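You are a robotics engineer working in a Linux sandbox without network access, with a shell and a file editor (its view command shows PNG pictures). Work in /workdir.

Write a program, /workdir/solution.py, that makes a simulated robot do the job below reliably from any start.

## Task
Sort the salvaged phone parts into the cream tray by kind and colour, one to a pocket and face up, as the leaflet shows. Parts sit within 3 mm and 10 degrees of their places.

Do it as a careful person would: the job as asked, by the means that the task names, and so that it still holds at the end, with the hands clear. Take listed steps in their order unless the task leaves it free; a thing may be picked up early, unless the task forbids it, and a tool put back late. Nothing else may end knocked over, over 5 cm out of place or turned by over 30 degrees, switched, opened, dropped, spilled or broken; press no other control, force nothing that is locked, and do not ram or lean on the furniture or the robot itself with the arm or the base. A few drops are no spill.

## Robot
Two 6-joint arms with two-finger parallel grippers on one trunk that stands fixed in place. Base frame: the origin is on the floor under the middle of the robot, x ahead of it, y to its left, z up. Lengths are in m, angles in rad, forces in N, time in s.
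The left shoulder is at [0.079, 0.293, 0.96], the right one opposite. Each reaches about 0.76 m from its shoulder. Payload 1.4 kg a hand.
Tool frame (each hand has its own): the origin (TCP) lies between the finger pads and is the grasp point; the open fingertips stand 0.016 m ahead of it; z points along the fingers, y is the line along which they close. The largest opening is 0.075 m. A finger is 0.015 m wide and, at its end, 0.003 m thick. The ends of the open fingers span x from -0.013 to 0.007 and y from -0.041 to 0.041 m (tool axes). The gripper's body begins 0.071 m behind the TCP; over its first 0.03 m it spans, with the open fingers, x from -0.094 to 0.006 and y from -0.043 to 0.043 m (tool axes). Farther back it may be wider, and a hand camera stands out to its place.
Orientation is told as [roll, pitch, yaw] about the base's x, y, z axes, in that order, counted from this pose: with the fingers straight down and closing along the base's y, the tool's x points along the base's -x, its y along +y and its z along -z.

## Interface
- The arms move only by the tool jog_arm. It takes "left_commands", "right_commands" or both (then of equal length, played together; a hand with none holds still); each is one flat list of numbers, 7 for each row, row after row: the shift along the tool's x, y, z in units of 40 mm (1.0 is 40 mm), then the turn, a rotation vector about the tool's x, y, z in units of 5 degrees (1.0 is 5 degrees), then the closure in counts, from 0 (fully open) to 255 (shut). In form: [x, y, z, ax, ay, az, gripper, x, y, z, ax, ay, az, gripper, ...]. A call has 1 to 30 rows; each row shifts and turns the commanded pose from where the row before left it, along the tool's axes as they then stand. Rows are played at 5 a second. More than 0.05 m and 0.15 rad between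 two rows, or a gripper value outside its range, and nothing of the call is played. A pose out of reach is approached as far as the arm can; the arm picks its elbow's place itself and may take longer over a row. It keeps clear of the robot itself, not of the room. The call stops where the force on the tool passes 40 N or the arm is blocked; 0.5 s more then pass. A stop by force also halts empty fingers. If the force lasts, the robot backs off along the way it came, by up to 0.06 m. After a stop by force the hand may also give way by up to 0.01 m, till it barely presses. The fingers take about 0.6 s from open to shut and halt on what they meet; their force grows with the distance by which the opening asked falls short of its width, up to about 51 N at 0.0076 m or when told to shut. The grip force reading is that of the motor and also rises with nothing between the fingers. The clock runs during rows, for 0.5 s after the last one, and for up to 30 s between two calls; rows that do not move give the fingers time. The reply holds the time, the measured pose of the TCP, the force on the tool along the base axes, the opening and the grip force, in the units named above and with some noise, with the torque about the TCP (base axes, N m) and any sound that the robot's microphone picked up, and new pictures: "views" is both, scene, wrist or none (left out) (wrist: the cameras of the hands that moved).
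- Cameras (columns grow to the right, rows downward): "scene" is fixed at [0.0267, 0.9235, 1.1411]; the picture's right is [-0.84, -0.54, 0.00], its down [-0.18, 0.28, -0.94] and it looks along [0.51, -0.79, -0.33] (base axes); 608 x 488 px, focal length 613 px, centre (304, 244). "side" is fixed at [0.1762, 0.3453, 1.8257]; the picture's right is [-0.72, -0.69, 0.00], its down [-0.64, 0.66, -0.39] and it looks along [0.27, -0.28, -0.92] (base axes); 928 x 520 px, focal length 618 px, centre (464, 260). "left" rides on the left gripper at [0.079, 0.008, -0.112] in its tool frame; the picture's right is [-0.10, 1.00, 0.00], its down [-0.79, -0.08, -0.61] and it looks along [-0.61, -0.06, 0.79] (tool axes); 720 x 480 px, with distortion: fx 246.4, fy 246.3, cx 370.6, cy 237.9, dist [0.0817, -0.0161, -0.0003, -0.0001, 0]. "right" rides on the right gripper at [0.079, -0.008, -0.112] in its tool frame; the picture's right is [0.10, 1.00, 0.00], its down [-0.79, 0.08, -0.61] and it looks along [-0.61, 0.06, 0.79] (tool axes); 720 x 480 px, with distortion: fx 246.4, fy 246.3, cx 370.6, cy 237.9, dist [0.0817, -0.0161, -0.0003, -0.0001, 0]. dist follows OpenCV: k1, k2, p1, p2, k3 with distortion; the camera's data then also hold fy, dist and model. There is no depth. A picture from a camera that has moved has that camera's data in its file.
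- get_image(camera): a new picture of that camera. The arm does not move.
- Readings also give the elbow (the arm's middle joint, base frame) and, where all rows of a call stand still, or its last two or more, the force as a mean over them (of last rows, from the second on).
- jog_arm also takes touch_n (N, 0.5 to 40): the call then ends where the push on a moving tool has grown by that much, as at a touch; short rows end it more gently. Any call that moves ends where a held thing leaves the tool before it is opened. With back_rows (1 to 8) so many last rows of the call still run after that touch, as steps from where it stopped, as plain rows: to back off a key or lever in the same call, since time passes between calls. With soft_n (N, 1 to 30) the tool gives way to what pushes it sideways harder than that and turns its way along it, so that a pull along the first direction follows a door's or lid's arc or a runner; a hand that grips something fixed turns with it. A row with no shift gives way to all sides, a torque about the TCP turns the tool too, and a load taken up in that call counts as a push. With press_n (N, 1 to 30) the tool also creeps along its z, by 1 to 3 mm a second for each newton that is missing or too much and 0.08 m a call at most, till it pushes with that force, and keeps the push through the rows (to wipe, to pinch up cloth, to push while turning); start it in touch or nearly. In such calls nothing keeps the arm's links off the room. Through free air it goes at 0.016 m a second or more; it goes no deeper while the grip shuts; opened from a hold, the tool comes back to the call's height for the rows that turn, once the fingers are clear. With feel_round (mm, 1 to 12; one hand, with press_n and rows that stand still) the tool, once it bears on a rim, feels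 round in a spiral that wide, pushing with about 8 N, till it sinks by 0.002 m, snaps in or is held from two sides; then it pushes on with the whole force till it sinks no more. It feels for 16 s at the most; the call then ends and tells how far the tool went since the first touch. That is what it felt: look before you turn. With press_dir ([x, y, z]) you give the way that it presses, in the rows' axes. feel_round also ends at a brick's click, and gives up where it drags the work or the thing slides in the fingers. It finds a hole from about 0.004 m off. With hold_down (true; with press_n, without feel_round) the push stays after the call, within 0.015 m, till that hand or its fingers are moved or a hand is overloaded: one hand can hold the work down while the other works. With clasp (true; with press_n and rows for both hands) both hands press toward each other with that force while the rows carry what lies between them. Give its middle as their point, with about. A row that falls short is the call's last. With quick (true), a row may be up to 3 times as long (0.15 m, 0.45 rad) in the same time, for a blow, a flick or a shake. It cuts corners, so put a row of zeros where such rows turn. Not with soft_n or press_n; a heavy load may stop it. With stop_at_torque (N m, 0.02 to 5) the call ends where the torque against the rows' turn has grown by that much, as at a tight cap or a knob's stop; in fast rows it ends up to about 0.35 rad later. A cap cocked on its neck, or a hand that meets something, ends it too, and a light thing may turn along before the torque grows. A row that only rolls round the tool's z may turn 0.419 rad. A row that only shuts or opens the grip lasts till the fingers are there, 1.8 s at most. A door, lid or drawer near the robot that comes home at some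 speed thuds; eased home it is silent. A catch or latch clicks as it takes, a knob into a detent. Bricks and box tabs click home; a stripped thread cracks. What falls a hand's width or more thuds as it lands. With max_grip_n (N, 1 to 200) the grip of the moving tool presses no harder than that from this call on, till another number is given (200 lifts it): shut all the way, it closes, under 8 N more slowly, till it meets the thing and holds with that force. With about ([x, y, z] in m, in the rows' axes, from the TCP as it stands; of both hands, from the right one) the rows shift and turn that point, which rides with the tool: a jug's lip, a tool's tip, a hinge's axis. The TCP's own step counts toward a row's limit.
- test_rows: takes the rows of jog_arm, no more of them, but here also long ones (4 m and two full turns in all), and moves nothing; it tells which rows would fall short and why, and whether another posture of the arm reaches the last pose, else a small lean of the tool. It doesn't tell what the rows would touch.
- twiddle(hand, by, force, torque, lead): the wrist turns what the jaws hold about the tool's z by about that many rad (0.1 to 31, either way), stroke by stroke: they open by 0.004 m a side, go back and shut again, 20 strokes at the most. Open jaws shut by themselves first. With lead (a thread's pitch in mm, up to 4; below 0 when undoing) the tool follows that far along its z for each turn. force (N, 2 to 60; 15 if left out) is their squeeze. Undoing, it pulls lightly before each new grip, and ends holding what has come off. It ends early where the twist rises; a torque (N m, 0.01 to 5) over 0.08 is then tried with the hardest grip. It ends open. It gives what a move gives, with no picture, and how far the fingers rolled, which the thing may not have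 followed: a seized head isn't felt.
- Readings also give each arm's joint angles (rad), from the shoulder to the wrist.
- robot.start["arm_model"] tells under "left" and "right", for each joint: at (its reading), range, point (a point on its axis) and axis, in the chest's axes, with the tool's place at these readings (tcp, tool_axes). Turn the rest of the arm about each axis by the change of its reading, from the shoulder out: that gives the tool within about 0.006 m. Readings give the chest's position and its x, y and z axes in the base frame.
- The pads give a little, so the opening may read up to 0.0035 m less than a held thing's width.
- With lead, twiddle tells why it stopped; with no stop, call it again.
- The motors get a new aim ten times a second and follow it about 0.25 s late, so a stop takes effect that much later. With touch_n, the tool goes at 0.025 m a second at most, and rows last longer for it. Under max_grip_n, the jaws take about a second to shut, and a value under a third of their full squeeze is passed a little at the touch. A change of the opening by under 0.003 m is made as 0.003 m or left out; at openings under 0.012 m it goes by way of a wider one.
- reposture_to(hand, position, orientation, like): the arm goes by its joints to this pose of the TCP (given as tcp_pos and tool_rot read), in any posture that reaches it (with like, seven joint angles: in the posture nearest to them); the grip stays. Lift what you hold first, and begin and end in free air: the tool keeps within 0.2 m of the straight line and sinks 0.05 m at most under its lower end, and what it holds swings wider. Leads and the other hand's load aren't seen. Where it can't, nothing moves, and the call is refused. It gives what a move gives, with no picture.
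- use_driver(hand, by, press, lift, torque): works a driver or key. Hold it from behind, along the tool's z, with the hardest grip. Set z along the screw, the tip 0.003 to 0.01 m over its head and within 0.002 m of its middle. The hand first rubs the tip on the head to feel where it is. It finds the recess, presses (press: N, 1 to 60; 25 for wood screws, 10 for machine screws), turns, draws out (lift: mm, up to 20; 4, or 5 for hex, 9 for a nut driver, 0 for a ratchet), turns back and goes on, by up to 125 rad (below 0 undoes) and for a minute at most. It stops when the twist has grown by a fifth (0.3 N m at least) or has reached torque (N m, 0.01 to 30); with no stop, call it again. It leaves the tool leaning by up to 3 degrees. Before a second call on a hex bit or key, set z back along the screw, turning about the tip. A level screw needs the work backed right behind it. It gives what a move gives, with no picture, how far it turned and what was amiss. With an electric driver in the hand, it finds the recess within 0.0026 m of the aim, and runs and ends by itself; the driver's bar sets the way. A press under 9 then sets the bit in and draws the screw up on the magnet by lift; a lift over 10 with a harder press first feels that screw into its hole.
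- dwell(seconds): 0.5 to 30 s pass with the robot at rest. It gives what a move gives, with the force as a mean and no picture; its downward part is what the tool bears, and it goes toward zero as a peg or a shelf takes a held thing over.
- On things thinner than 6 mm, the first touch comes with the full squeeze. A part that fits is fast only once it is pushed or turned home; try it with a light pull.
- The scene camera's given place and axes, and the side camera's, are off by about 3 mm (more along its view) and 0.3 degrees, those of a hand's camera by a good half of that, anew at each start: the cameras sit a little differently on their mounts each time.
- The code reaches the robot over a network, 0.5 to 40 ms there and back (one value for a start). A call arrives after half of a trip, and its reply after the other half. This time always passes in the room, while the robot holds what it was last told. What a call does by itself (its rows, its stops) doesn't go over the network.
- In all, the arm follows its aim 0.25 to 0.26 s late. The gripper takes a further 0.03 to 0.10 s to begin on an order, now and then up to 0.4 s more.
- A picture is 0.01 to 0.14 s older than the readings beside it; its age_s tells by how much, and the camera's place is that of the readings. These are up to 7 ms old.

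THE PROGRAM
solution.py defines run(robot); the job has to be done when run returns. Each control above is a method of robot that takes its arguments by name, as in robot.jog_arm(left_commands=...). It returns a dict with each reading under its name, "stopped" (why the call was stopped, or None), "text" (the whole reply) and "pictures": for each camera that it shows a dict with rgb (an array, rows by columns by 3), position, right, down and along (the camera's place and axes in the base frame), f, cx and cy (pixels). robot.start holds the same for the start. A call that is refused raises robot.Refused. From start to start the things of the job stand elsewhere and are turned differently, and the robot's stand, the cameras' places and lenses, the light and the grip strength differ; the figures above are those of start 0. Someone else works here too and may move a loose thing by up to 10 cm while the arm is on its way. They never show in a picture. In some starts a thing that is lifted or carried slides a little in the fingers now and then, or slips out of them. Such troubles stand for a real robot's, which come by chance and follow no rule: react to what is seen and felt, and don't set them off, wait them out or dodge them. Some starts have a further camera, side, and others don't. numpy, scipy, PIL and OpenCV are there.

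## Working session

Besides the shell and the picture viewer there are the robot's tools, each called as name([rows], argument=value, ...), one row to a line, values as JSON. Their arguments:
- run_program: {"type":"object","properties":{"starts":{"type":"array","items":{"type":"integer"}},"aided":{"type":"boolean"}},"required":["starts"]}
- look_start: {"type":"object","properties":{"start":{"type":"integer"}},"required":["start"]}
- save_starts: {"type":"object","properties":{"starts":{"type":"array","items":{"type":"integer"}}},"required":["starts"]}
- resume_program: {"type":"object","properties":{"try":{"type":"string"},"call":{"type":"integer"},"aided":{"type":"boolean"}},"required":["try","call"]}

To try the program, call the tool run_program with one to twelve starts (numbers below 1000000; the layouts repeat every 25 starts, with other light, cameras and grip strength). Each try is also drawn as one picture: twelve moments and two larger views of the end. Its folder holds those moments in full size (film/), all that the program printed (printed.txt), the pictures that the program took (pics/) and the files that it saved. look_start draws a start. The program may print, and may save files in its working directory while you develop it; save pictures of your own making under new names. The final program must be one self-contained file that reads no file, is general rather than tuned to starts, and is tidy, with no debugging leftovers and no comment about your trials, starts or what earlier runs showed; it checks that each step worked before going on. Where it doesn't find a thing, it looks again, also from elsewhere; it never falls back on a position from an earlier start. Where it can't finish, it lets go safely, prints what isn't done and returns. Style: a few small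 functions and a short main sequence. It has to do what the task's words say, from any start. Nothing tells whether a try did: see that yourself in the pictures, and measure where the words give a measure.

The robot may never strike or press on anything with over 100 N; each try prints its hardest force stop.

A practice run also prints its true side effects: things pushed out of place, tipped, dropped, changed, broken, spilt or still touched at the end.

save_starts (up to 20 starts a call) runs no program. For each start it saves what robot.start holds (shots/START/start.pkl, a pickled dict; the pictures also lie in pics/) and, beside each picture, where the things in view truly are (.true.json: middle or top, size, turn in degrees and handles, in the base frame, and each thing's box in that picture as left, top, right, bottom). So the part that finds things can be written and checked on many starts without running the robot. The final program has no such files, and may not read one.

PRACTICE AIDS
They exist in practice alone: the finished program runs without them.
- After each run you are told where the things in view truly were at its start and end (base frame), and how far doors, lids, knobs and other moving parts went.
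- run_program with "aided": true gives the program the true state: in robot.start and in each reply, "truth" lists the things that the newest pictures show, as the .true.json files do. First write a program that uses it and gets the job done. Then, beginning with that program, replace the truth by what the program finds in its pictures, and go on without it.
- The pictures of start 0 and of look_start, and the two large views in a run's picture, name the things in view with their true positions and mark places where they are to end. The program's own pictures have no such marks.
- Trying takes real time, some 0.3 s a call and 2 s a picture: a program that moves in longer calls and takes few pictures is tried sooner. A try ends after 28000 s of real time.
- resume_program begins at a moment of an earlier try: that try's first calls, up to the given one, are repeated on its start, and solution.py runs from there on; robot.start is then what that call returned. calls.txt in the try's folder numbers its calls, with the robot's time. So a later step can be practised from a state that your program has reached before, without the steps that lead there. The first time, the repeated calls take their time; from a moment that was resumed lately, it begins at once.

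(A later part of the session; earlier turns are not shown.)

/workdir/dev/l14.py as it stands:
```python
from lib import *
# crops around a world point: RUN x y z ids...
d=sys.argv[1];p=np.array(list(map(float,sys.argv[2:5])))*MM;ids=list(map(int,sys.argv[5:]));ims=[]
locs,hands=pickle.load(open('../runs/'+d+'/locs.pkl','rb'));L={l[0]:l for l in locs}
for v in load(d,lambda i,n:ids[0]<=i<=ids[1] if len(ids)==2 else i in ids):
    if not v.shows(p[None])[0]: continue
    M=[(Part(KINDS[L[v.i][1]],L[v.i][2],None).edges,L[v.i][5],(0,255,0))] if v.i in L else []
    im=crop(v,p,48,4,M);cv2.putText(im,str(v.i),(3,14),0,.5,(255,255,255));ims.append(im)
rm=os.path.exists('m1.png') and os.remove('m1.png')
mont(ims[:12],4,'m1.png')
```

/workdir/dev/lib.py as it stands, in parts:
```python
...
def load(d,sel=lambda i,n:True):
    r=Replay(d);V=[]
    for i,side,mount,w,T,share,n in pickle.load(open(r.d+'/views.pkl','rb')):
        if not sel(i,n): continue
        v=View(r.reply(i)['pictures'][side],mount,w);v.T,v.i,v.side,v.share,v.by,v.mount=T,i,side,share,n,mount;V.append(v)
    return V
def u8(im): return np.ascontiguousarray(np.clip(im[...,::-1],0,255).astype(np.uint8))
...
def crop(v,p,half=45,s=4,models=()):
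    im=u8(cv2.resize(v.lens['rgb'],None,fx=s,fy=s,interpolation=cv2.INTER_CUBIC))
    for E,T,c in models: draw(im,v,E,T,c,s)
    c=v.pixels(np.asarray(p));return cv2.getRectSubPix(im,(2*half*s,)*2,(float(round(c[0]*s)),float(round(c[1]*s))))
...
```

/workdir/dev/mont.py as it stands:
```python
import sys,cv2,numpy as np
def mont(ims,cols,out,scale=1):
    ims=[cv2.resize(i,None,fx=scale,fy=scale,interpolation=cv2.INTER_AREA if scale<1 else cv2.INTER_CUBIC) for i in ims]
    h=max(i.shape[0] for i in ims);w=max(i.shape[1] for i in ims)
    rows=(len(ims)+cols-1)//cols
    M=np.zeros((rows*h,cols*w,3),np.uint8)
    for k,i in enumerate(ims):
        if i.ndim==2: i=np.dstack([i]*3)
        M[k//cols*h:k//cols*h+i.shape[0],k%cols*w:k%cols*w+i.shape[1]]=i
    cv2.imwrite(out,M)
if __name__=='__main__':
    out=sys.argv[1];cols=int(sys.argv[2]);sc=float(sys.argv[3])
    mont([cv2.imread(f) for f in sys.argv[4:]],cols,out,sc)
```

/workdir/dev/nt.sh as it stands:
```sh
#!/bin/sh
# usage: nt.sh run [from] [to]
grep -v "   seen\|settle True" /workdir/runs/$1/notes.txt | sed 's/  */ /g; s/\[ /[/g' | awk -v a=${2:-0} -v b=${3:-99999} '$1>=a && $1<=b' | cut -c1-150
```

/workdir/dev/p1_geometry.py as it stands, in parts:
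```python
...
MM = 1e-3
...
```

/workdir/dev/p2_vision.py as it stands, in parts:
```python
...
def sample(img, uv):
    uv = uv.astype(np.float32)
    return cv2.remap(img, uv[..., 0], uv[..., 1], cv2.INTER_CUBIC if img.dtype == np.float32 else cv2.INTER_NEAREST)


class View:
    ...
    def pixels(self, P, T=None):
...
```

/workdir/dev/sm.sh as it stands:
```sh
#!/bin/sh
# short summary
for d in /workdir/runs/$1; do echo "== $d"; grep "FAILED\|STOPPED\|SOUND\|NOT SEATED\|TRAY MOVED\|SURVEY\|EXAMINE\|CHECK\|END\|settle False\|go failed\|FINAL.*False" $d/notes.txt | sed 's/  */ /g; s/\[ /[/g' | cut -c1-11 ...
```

```bash
cd /workdir/dev; ./sm.sh '031_start78' | grep -v "TRAY MOVED"; grep -n "purple" ../runs/031_start78/notes.txt | tail -28 | sed 's/  */ /g; s/\[ /[/g' | cut -c1-170;  ./sm.sh '031_start84' | grep -v "TRAY MOVED"; ./nt.sh 031_start84 640 690 | grep -v "board\|holder\|bezel" | cut -c1-170
```

```text
== /workdir/runs/031_start78
3 SURVEY left
29 SURVEY right
372 LIES yellow holder [-1.4 -0.3 1.6 -9.6 -1.1 -0.3] NOT SEATED
377 FAILED it is in its pocket after all
434 STOPPED stopped in row 19 (right hand): the held thing left the tool; the commanded pose is now the measur
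434 go failed False [-1.1 3. 0.7 3.6 -4.9 -0.1]
434 FAILED it did not get there
436 EXAMINE [-79.2 -122. 0. ]
465 settle False 16 [-2.6 -1. -1.2 32.5 -66.2 0.6]
465 FAILED the hand did not settle
465 EXAMINE [-63.2 259. 3. ]
504 settle False 16 [-1.1 0.4 0. 1.3 -30.3 -0.1]
608 FAILED it is not there
608 EXAMINE [-170.8 57.3 -7.1]
614 SURVEY left
637 SURVEY right
678 LIES module [-3.9 0.4 1.8 163.1 208.3 1476.2] NOT SEATED
680 FAILED it is in its pocket after all
737 CHECK
751 EXAMINE [-77.5 -124.4 0. ]
757 EXAMINE [-17.4 97.3 0. ]
765 FINAL module module [-4.3 1. 1.6 0.1 246.9 -45.6] 0.62 False
783 LIES module [-0.5 -4.2 5.3 -663.2 -531.9 -1511.6] NOT SEATED
824 CHECK
838 EXAMINE [-77.5 -124.4 0. ]
846 END 1278 s
284:402 locate holder purple share 0.73 moved [-1.3 -0.1 1.2 -16.8] z 1.2 tilt 0.4 | loc 0.71 [-0.2 -0.3 -0.4] view 401
285:402 LIES purple holder [-1. 0.6 1.2 -3.1 -5.3 -18.6] seated
286:402 PLAN purple holder [119.7 241.8 2.8 9.8 3.6 2780.1] 0.51 ('left', 36, 2, 2) to [-155. -10. 1570.8] s 4.4
287:406 locate holder purple share 0.75 moved [0.1 -0.1 0.6 2.7] z 3.5 tilt 0.6 | loc 0.49 [-1.3 -3. 1.6] view 405
296:424 locate holder purple share 0.89 moved [-0.1 -1. 1.1 -11.8] z -5.9 tilt 1.0 | loc 0.58 [-1.3 3.9 2.2] view 423
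297:424 LIES purple holder [-0.5 -3.6 1.1 -17.2 -2.3 -21.8] False
298:424 PLAN purple holder [-155.5 -13.6 -5.9 -15.2 11.7 1549. ] 0.71 ('right', 32, 0, 0) to [-77.5 -124.4 0. ] s 1.7
299:427 locate holder purple share 0.91 moved [0.8 -0.7 -0.9 -4.9] z -6.9 tilt 0.4 | loc 0.68 [-0.3 1.9 0.5] view 426
301:429 locate holder purple share 0.88 moved [0.3 -0. -0. -8.9] z -7.0 tilt 0.3 | loc 0.63 [0.2 2.2 0.2] view 428
310:442 there purple holder [-77.9 -125.1 0.2 -2.6 3.1 -69.5] 0.47 True
512:751 locate holder purple share 0.72 moved [1.3 -0.4 -0.7 -2.5] z 0.5 tilt 1.2 | loc 0.61 [-0.1 0.4 -0.3] view 742
513:751 locate holder purple share 0.69 moved [1.5 0.4 -1.1 2.5] z 0.1 tilt 0.9 | loc 0.53 [-0.2 -0.2 0.3] view 748
514:751 locate holder purple share 0.71 moved [1.4 -1.4 -1.1 1.6] z 0.1 tilt 0.1 | loc 0.58 [0.2 -0.3 0.5] view 738
515:751 locate holder purple share 0.57 moved [-0.6 -0.1 2.9 11.2] z 3.1 tilt 13.7 | loc 0.53 [-0.2 -0.2 0.3] view 748
516:751 locate holder purple share 0.62 moved [-0.7 -0.7 1.1 -43.8] z 1.3 tilt 5.4 | loc 0.61 [-0.1 0.4 -0.3] view 742
517:751 locate holder purple share 0.63 moved [-1. -1.3 1.3 -32. ] z 1.6 tilt 4.8 | loc 0.58 [0.2 -0.3 0.5] view 738
520:757 there purple holder [-78.2 -124.9 0.3 -6.1 7.2 -71.6] 0.62 True
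552:765 FINAL purple holder purple holder [-1. 0.6 1.2 -3.1 -5.3 -18.6] 0.59 True
553:765 FINAL purple holder purple holder [-0.6 -0.6 0.3 -6.1 7.2 -71.6] 0.62 True
639:838 locate holder purple share 0.7 moved [1.3 -0.5 -0.9 3.5] z 0.3 tilt 0.7 | loc 0.63 [0. 0.6 -0.4] view 829
640:838 locate holder purple share 0.68 moved [2.1 0.6 -1.5 12.3] z -0.3 tilt 0.9 | loc 0.54 [0.5 -0.1 0.7] view 835
641:838 locate holder purple share 0.74 moved [1.2 -0.8 -0.5 9.5] z 0.7 tilt 0.4 | loc 0.61 [0.3 -0.1 0.2] view 825
642:838 locate holder purple share 0.52 moved [-0.3 -0.2 2.8 16. ] z 3.1 tilt 13.8 | loc 0.54 [0.5 -0.1 0.7] view 835
643:838 locate holder purple share 0.53 moved [-0.1 -2. -0. -16.6] z 0.2 tilt 2.4 | loc 0.63 [0. 0.6 -0.4] view 829
644:838 locate holder purple share 0.66 moved [-0.8 -1.3 1.3 -29.4] z 1.5 tilt 4.6 | loc 0.61 [0.3 -0.1 0.2] view 825
647:844 there purple holder [-78.2 -124.9 0.3 5.9 3.1 -64.5] 0.47 True
676:844 FINAL purple holder purple holder [-1. 0.6 1.2 -3.1 -5.3 -18.6] 0.59 True
677:844 FINAL purple holder purple holder [-0.6 -0.6 0.3 5.9 3.1 -64.5] 0.47 True
== /workdir/runs/031_start84
3 SURVEY left
29 SURVEY right
140 EXAMINE [107.5 355.3 -0.4]
624 LIES module [-3.3 0.4 1.3 188.9 190.9 1553.4] NOT SEATED
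626 FAILED it is in its pocket after all
626 CHECK
639 EXAMINE [-68.5 97.3 0. ]
647 FINAL module module [-4.4 1.2 1.5 -2.4 245.4 -20.1] 0.62 False
667 CHECK
680 EXAMINE [-68.5 97.3 0. ]
689 END 1026 s
647 there module [-67.1 135.7 -0.4 -0.1 -7.3 -4.6] 0.53 True
647 there module [-72.9 98.5 1.5 -2.4 245.4 -20.1] 0.62 False
647 FINAL module module [-0.4 -0.1 0. -7.7 -7.4 1557.9] 0.58 True
647 FINAL module module [0.2 0.5 0.1 1.3 -2.8 7. ] 0.54 True
647 FINAL module module [1.5 0.2 -0.4 -0.1 -7.3 -4.6] 0.53 True
647 FINAL module module [-4.4 1.2 1.5 -2.4 245.4 -20.1] 0.62 False
647 base [('left', array([-470.1, -56.6, -726. ]), np.float64(-2.7462871994633082)), ('right', array([-486.4, -65.1, -723.9]), np.float64(2.1106683695
647 PLAN module [-72.9 98.5 1.5 -2.4 245.4 -20.1] 0.62 ('left', 16, 0, 3) to [-68.5 97.3 0. ] s 1.7
649 locate module black share 0.55 moved [3.9 -0.8 -1.6 5.3] z -0.1 tilt 0.1 | loc 0.54 [-0.3 -1.1 0.4] view 648
652 locate module black share 0.52 moved [0.4 -0.1 -0.2 -21.7] z -0.3 tilt 0.1 | loc 0.46 [-0.3 -0.5 -0.1] view 651
656 shut 13.3 tip [-71. 97. 3.6]
659 obs 0.56 [-0.1 -0.5 1.1]
659 in hand [0.5 -0.4 0.5 1.7 11. -3.6] 0.52 wide [1.2 -0.6 37.4] 0.54 view 658
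661 obs 0.52 [0.2 -0.7 0.1]
664 obs 0.5 [-0.4 -0.5 -0.3]
664 RELEASE module [-0.5 0.3 2.5 -2.9 15.3 -1577.4] tip z 7.0
667 obs 0.55 [-0.2 -0.3 -0. ]
667 locate module black share 0.56 moved [0.6 -0.3 -0.1 3.3] z -0.1 tilt 0.2 | loc 0.55 [-0.2 -0.3 -0. ] view 666
667 LIES module [0.2 0. -0.1 2.2 3.9 -1574.1] seated
667 CHECK
680 locate module black share 0.65 moved [-0.1 0.1 0. 17.9] z 0.1 tilt 1.2 | loc 0.62 [-0.4 -0.2 1.6] view 670
680 locate module black share 0.72 moved [0. -0.2 -0. 10.9] z 0.0 tilt 0.5 | loc 0.58 [0.3 -0.2 -0.1] view 672
680 locate module black share 0.53 moved [0.6 0.1 -0.6 27.6] z -0.5 tilt 0.3 | loc 0.54 [-1.1 -0.7 0.3] view 668
680 locate module black share 0.61 moved [0.3 0.1 -0.1 14.4] z 0.0 tilt 0.9 | loc 0.62 [-0.4 -0.2 1.6] view 670
680 locate module black share 0.74 moved [0. 0.1 0. 10. ] z 0.2 tilt 0.3 | loc 0.58 [0.3 -0.2 -0.1] view 672
680 locate module black share 0.64 moved [0.8 0. -0.6 10.4] z -0.4 tilt 0.2 | loc 0.54 [-1.1 -0.7 0.3] view 668
680 locate module black share 0.58 moved [-0.4 -0.1 0.3 -16.2] z -0.1 tilt 0.1 | loc 0.54 [-1.1 -0.7 0.3] view 668
680 locate module black share 0.65 moved [-0.1 -0.3 0.5 11.3] z 0.1 tilt 0.8 | loc 0.58 [0.3 -0.2 -0.1] view 672
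680 locate module black share 0.6 moved [0.2 0.6 -0.1 -23.7] z -0.5 tilt 0.5 | loc 0.55 [-0.6 0.8 0.9] view 677
680 locate module black share 0.79 moved [0.3 3.1 1.6 -11.3] z 1.5 tilt 14.4 | loc 0.58 [0.3 -0.2 -0.1] view 672
680 locate module black share 0.66 moved [0.2 2.7 1.6 33.9] z 1.5 tilt 14.5 | loc 0.54 [-1.1 -0.7 0.3] view 668
680 locate module black share 0.66 moved [0. 2.9 1.6 -1.5] z 1.5 tilt 14.4 | loc 0.55 [-0.6 0.8 0.9] view 677
680 EXAMINE [-68.5 97.3 0. ]
688 there module [-67.1 135.7 -0.4 -0.1 -7.3 -4.6] 0.53 True
688 there module [-66.8 98.4 0.2 1.6 6.1 -290.6] 0.42 True
688 FINAL module module [-0.4 -0.1 0. -7.7 -7.4 1557.9] 0.58 True
688 FINAL module module [0.2 0.5 0.1 1.3 -2.8 7. ] 0.54 True
688 FINAL module module [1.5 0.2 -0.4 -0.1 -7.3 -4.6] 0.53 True
688 FINAL module module [1.7 1.1 0.2 1.6 6.1 -290.6] 0.42 True
688 base [('left', array([-470.3, -56.8, -726.2]), np.float64(-2.8464263174153452)), ('right', array([-486.4, -65. , -724. ]), np.float64(2.1215428933
689 END 1026 s
```

```bash
cd /workdir/dev; python l14.py 031_start78 -77.5 -124.4 1 825 846; cp m1.png m2.png; python l14.py 031_start84 -68.5 97.3 4 666 689
```

```text
(no output)
```

View /workdir/dev/m2.png

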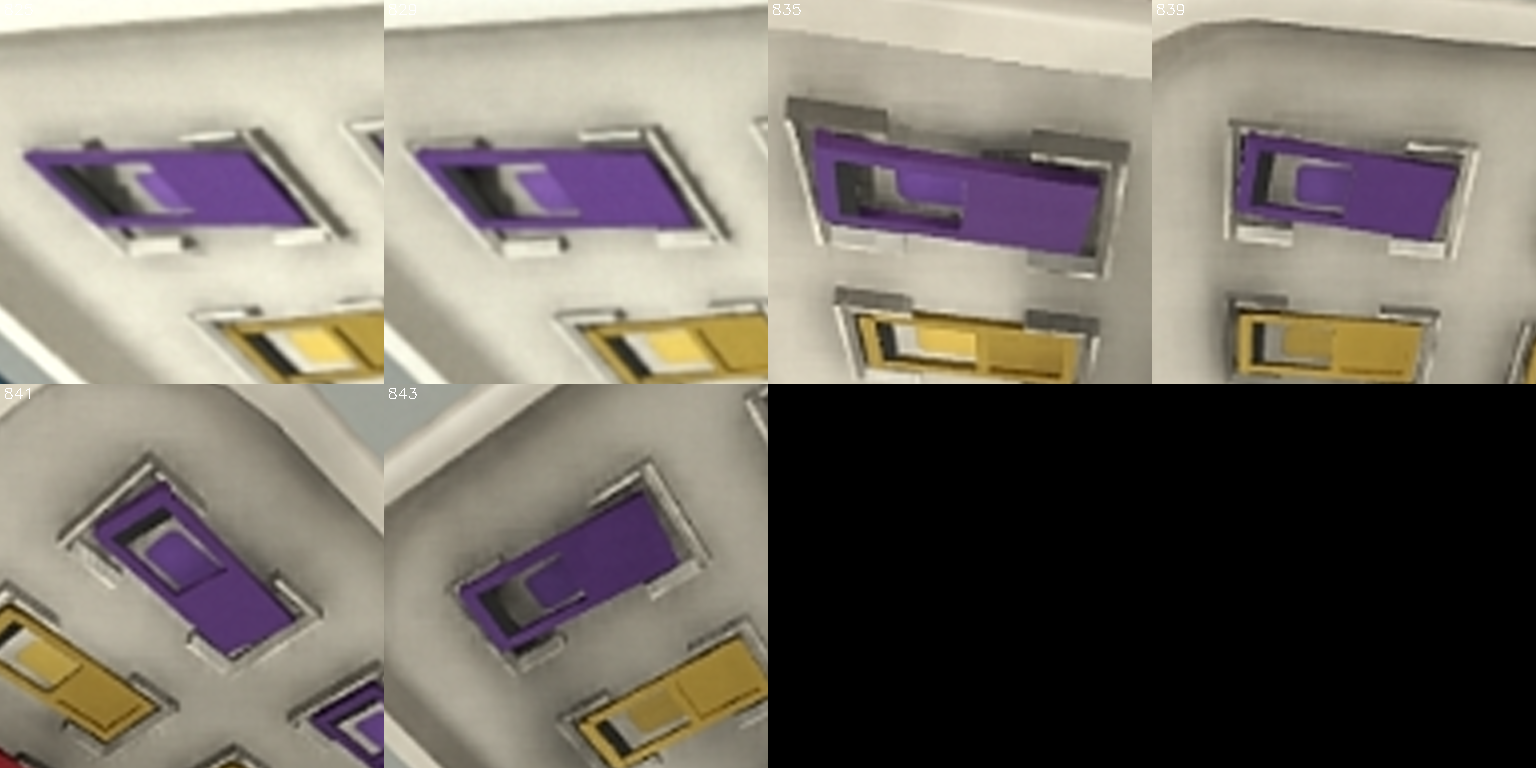

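View /workdir/dev/m1.png

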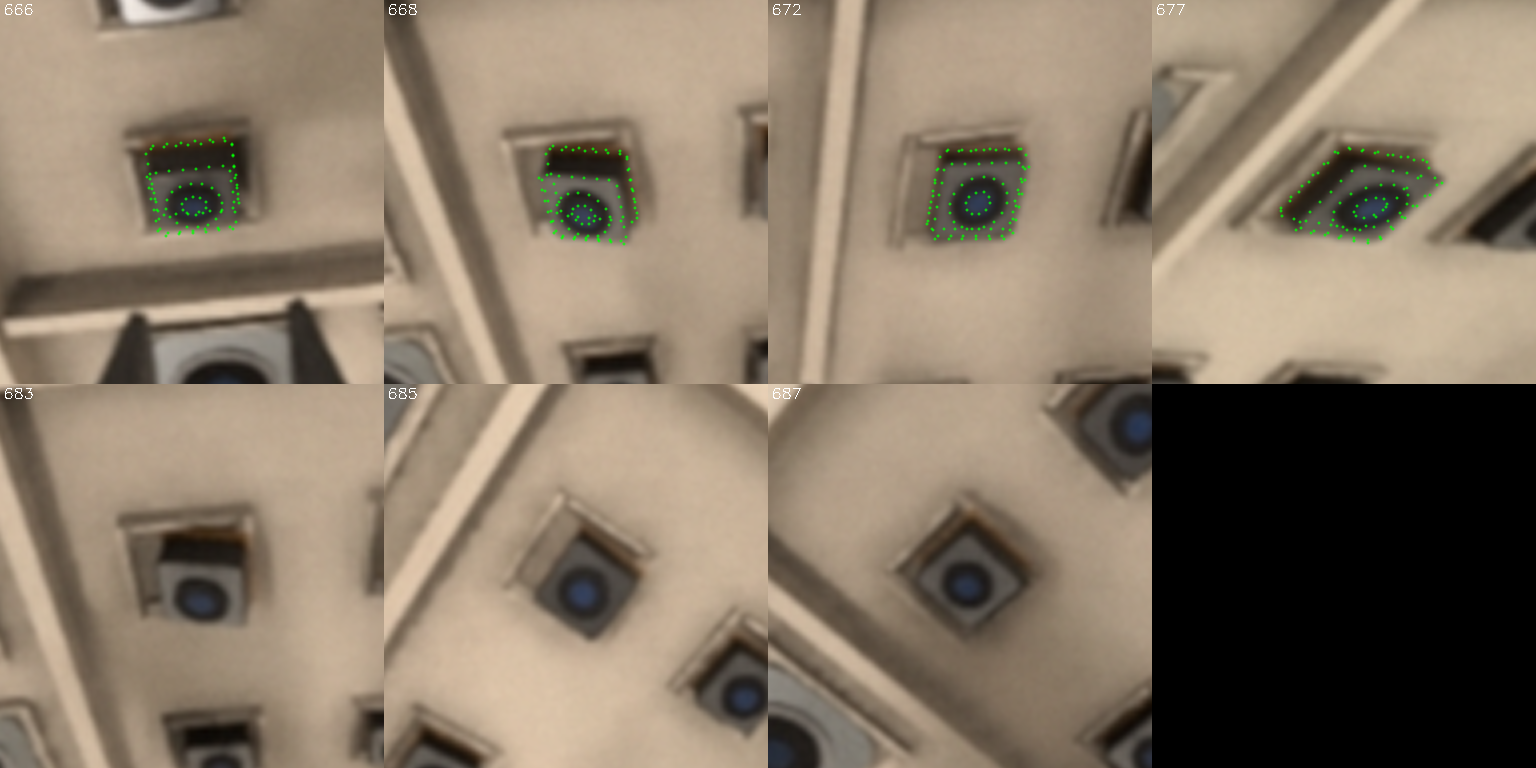

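```bash
cd /workdir/dev; cat > n2.py <<'E'
from lib import *
d='031_start78';ims=[]
V=load(d,lambda i,n:i in (426,428,437,439,441,835,839,841,843))
def top(v,p,z=.002):
    xs,ys=np.arange(-60,60)*.25*MM,np.arange(-100,100)*.25*MM
    P=np.array([*p,z])+np.stack(np.broadcast_arrays(xs[:,None],ys,0),-1)
    im=sample(v.lens['rgb'].astype(np.float32),v.pixels(P));im=u8(255*(np.maximum(im,0)/255)**.8*1.2)
    im=cv2.resize(im,None,fx=1.9,fy=1.9);cv2.putText(im,str(v.i),(3,14),0,.5,(255,255,255));return im
for v in V:
    if v.i<430: ims.append(crop(v,np.array([-.1555,-.0136,-.006]),48,4)[78:306,2:382])
    else:
        for p in ((-.0775,-.1244),(-.0775,-.0652)): ims.append(top(v,p))
mont(ims,4,'m1.png')
E
python n2.py; ./nt.sh 031_start78 424 445 | cut -c1-170
```

```text
424 obs 0.58 [-1.3 3.9 2.2]
424 locate holder purple share 0.89 moved [-0.1 -1. 1.1 -11.8] z -5.9 tilt 1.0 | loc 0.58 [-1.3 3.9 2.2] view 423
424 LIES purple holder [-0.5 -3.6 1.1 -17.2 -2.3 -21.8] False
424 PLAN purple holder [-155.5 -13.6 -5.9 -15.2 11.7 1549. ] 0.71 ('right', 32, 0, 0) to [-77.5 -124.4 0. ] s 1.7
427 locate holder purple share 0.91 moved [0.8 -0.7 -0.9 -4.9] z -6.9 tilt 0.4 | loc 0.68 [-0.3 1.9 0.5] view 426
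429 locate holder purple share 0.88 moved [0.3 -0. -0. -8.9] z -7.0 tilt 0.3 | loc 0.63 [0.2 2.2 0.2] view 428
432 shut 35.2 tip [-153.7 -14.2 -6.9]
434 STOPPED stopped in row 19 (right hand): the held thing left the tool; the commanded pose is now the measured one
434 go failed False [-1.1 3. 0.7 3.6 -4.9 -0.1]
434 FAILED it did not get there
435 shut 0.0 tip [-79.2 -122. 31. ]
436 EXAMINE [-79.2 -122. 0. ]
442 there yellow holder [-43. -124.9 1. 6.3 -7.5 8.3] 0.54 True
442 there purple holder [-77.9 -125.1 0.2 -2.6 3.1 -69.5] 0.47 True
442 PLAN bezel [-62.8 258.7 3. -9.6 8.2 155.9] 0.72 ('left', 22, 0, 0) to [-17.4 43.1 0. ] s 1.6
```

View /workdir/dev/m1.png

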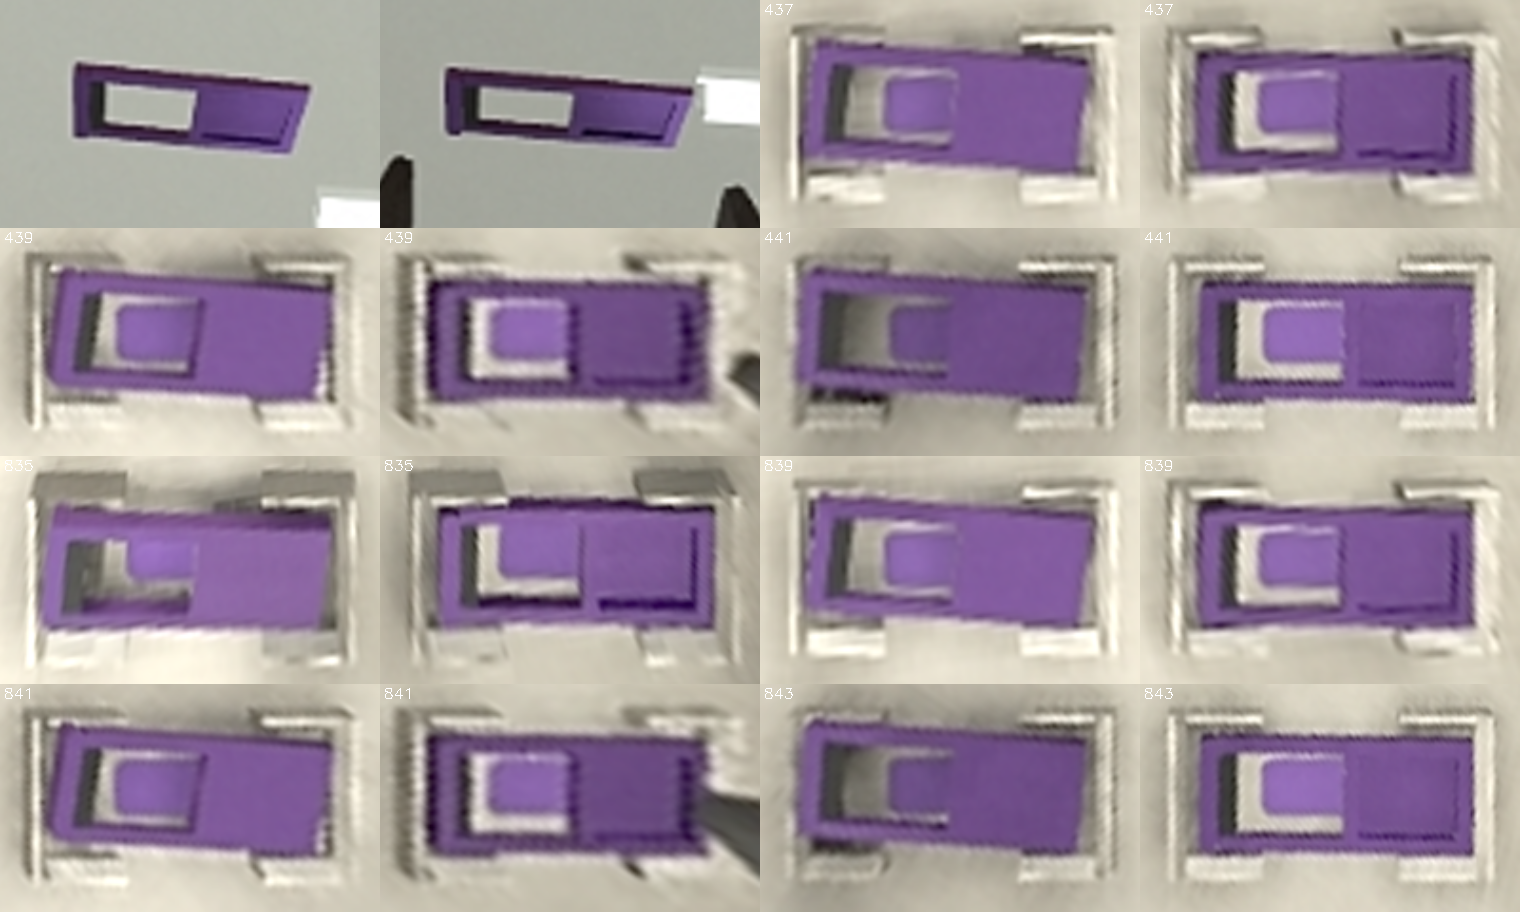

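```bash
cd /workdir/dev; cat flip.py; cat mont.py; cat sub.py; cat nt.sh; cat replay.py
```

```text
def mess(arms, scene, part, height=0.006):
    heights = scene.heights(part)
    picks = grips(arms, part.kind, part.T, (heights, scene.rooms(part.T)))
    if not picks: return
    price, first = min(picks.values(), key=lambda p: p[0] + 8 * p[1].lean)
    note('MESS', part, mm(part.T), first.arm.side, np.degrees(first.lean), first.quarter)
    arm = first.arm; take_turn(arms, arm)
    try:
        pick(scene, part, first)
        H = min([hand([*rest[:2, 3], rest[2, 3] + height], yaw, LEANS[-1]) for rest in free_rests(heights)[:8] for yaw in np.radians(range(-90, 91, 30))], key=arm.strain)
        travel(arm, H); arm.settle(H, .003, .002); part.T = flattened(arm.T @ pose(TIP)); arm.open(.007); rise(arm)
    except Failed: give_up(scene, part, first)
    find_again(arms, scene, part)


def run(robot):
    scene, arms = Scene(), [Arm(robot, side) for side in ('left', 'right')]
    for arm in arms:
        take_turn(arms, arm); calibrate(arm); survey(arm, scene)
    scene.surveys += 1
    tipped = min((p for p in scene.loose() if p.kind is MODULE and p.trust > SURE), key=lambda p: p.T[2, 2])
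    carry(arms, scene, tipped, None)
    for k, pocket in enumerate(scene.pockets[-4:]):
        for _ in range(1 + k % 2):
            part = min((p for p in scene.loose() if p.like(pocket) and p.trust > SURE), key=lambda p: gap(p.T, pocket.T) - bool(p.kind.turned), default=None)
            if part: mess(arms, scene, part, .006 + .012 * (k > 1))
        for _ in range(3):
            part = next((p for p in scene.loose() if p.kind.turned and p.trust > SURE), None)
            if part: carry(arms, scene, part, pocket)
        fill(arms, scene, pocket)
    for arm in arms: park(arm)
import sys,cv2,numpy as np
def mont(ims,cols,out,scale=1):
    ims=[cv2.resize(i,None,fx=scale,fy=scale,interpolation=cv2.INTER_AREA if scale<1 else cv2.INTER_CUBIC) for i in ims]
    h=max(i.shape[0] for i in ims);w=max(i.shape[1] for i in ims)
    rows=(len(ims)+cols-1)//cols
    M=np.zeros((rows*h,cols*w,3),np.uint8)
    for k,i in enumerate(ims):
        if i.ndim==2: i=np.dstack([i]*3)
        M[k//cols*h:k//cols*h+i.shape[0],k%cols*w:k%cols*w+i.shape[1]]=i
    cv2.imwrite(out,M)
if __name__=='__main__':
    out=sys.argv[1];cols=int(sys.argv[2]);sc=float(sys.argv[3])
    mont([cv2.imread(f) for f in sys.argv[4:]],cols,out,sc)
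def sub(f,*pairs):
    s=open('/workdir/dev/'+f).read()
    for a,b in zip(pairs[::2],pairs[1::2]):
        assert s.count(a)==1,(f,s.count(a),a)
        s=s.replace(a,b)
    open('/workdir/dev/'+f,'w').write(s)
#!/bin/sh
# usage: nt.sh run [from] [to]
grep -v "   seen\|settle True" /workdir/runs/$1/notes.txt | sed 's/  */ /g; s/\[ /[/g' | awk -v a=${2:-0} -v b=${3:-99999} '$1>=a && $1<=b' | cut -c1-150
import pickle,glob,cv2,numpy as np
class Replay:
    class Refused(Exception): pass
    def __init__(s,d):
        s.d=d=glob.glob(f'/workdir/runs/{d}')[-1] if not d.startswith('/') else d
        s.start,s.log=pickle.load(open(d+'/log.pkl','rb'));s.i=0;s.files={};n=0
        F=sorted(glob.glob(d+'/pics/*.png'),key=lambda f:int(f.split('/')[-1].split('_')[0]));F=[f for f in F if '/000_' not in f]
        for i,(name,k,o) in enumerate(s.log):
            for c in o['pictures']: s.files[i,c]=F[n] if n<len(F) else None;n+=1
    def reply(s,i):
        name,k,o=s.log[i];return {**o,'pictures':{c:{**p,'rgb':np.ascontiguousarray(cv2.imread(s.files[i,c])[...,::-1])} for c,p in o['pictures'].items()}}
    def __getattr__(s,name):
        def call(**k):
            if s.i>=len(s.log) or s.log[s.i][0]!=name: raise RuntimeError(f'replay diverged at {s.i}')
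            s.i+=1;return s.reply(s.i-1)
        return call
def views(d,M):
    r=Replay(d);A={h:M.Arm(r,h) for h in('left','right')};V=[]
    for i,(name,k,o) in enumerate(r.log):
        if name=='get_image': r.i=i;V.append(A[k['camera']].look());V[-1].i=i
        elif name=='jog_arm':
            for h in A:
                if h+'_commands' in k: A[h].read(o)
    return r,A,V
```

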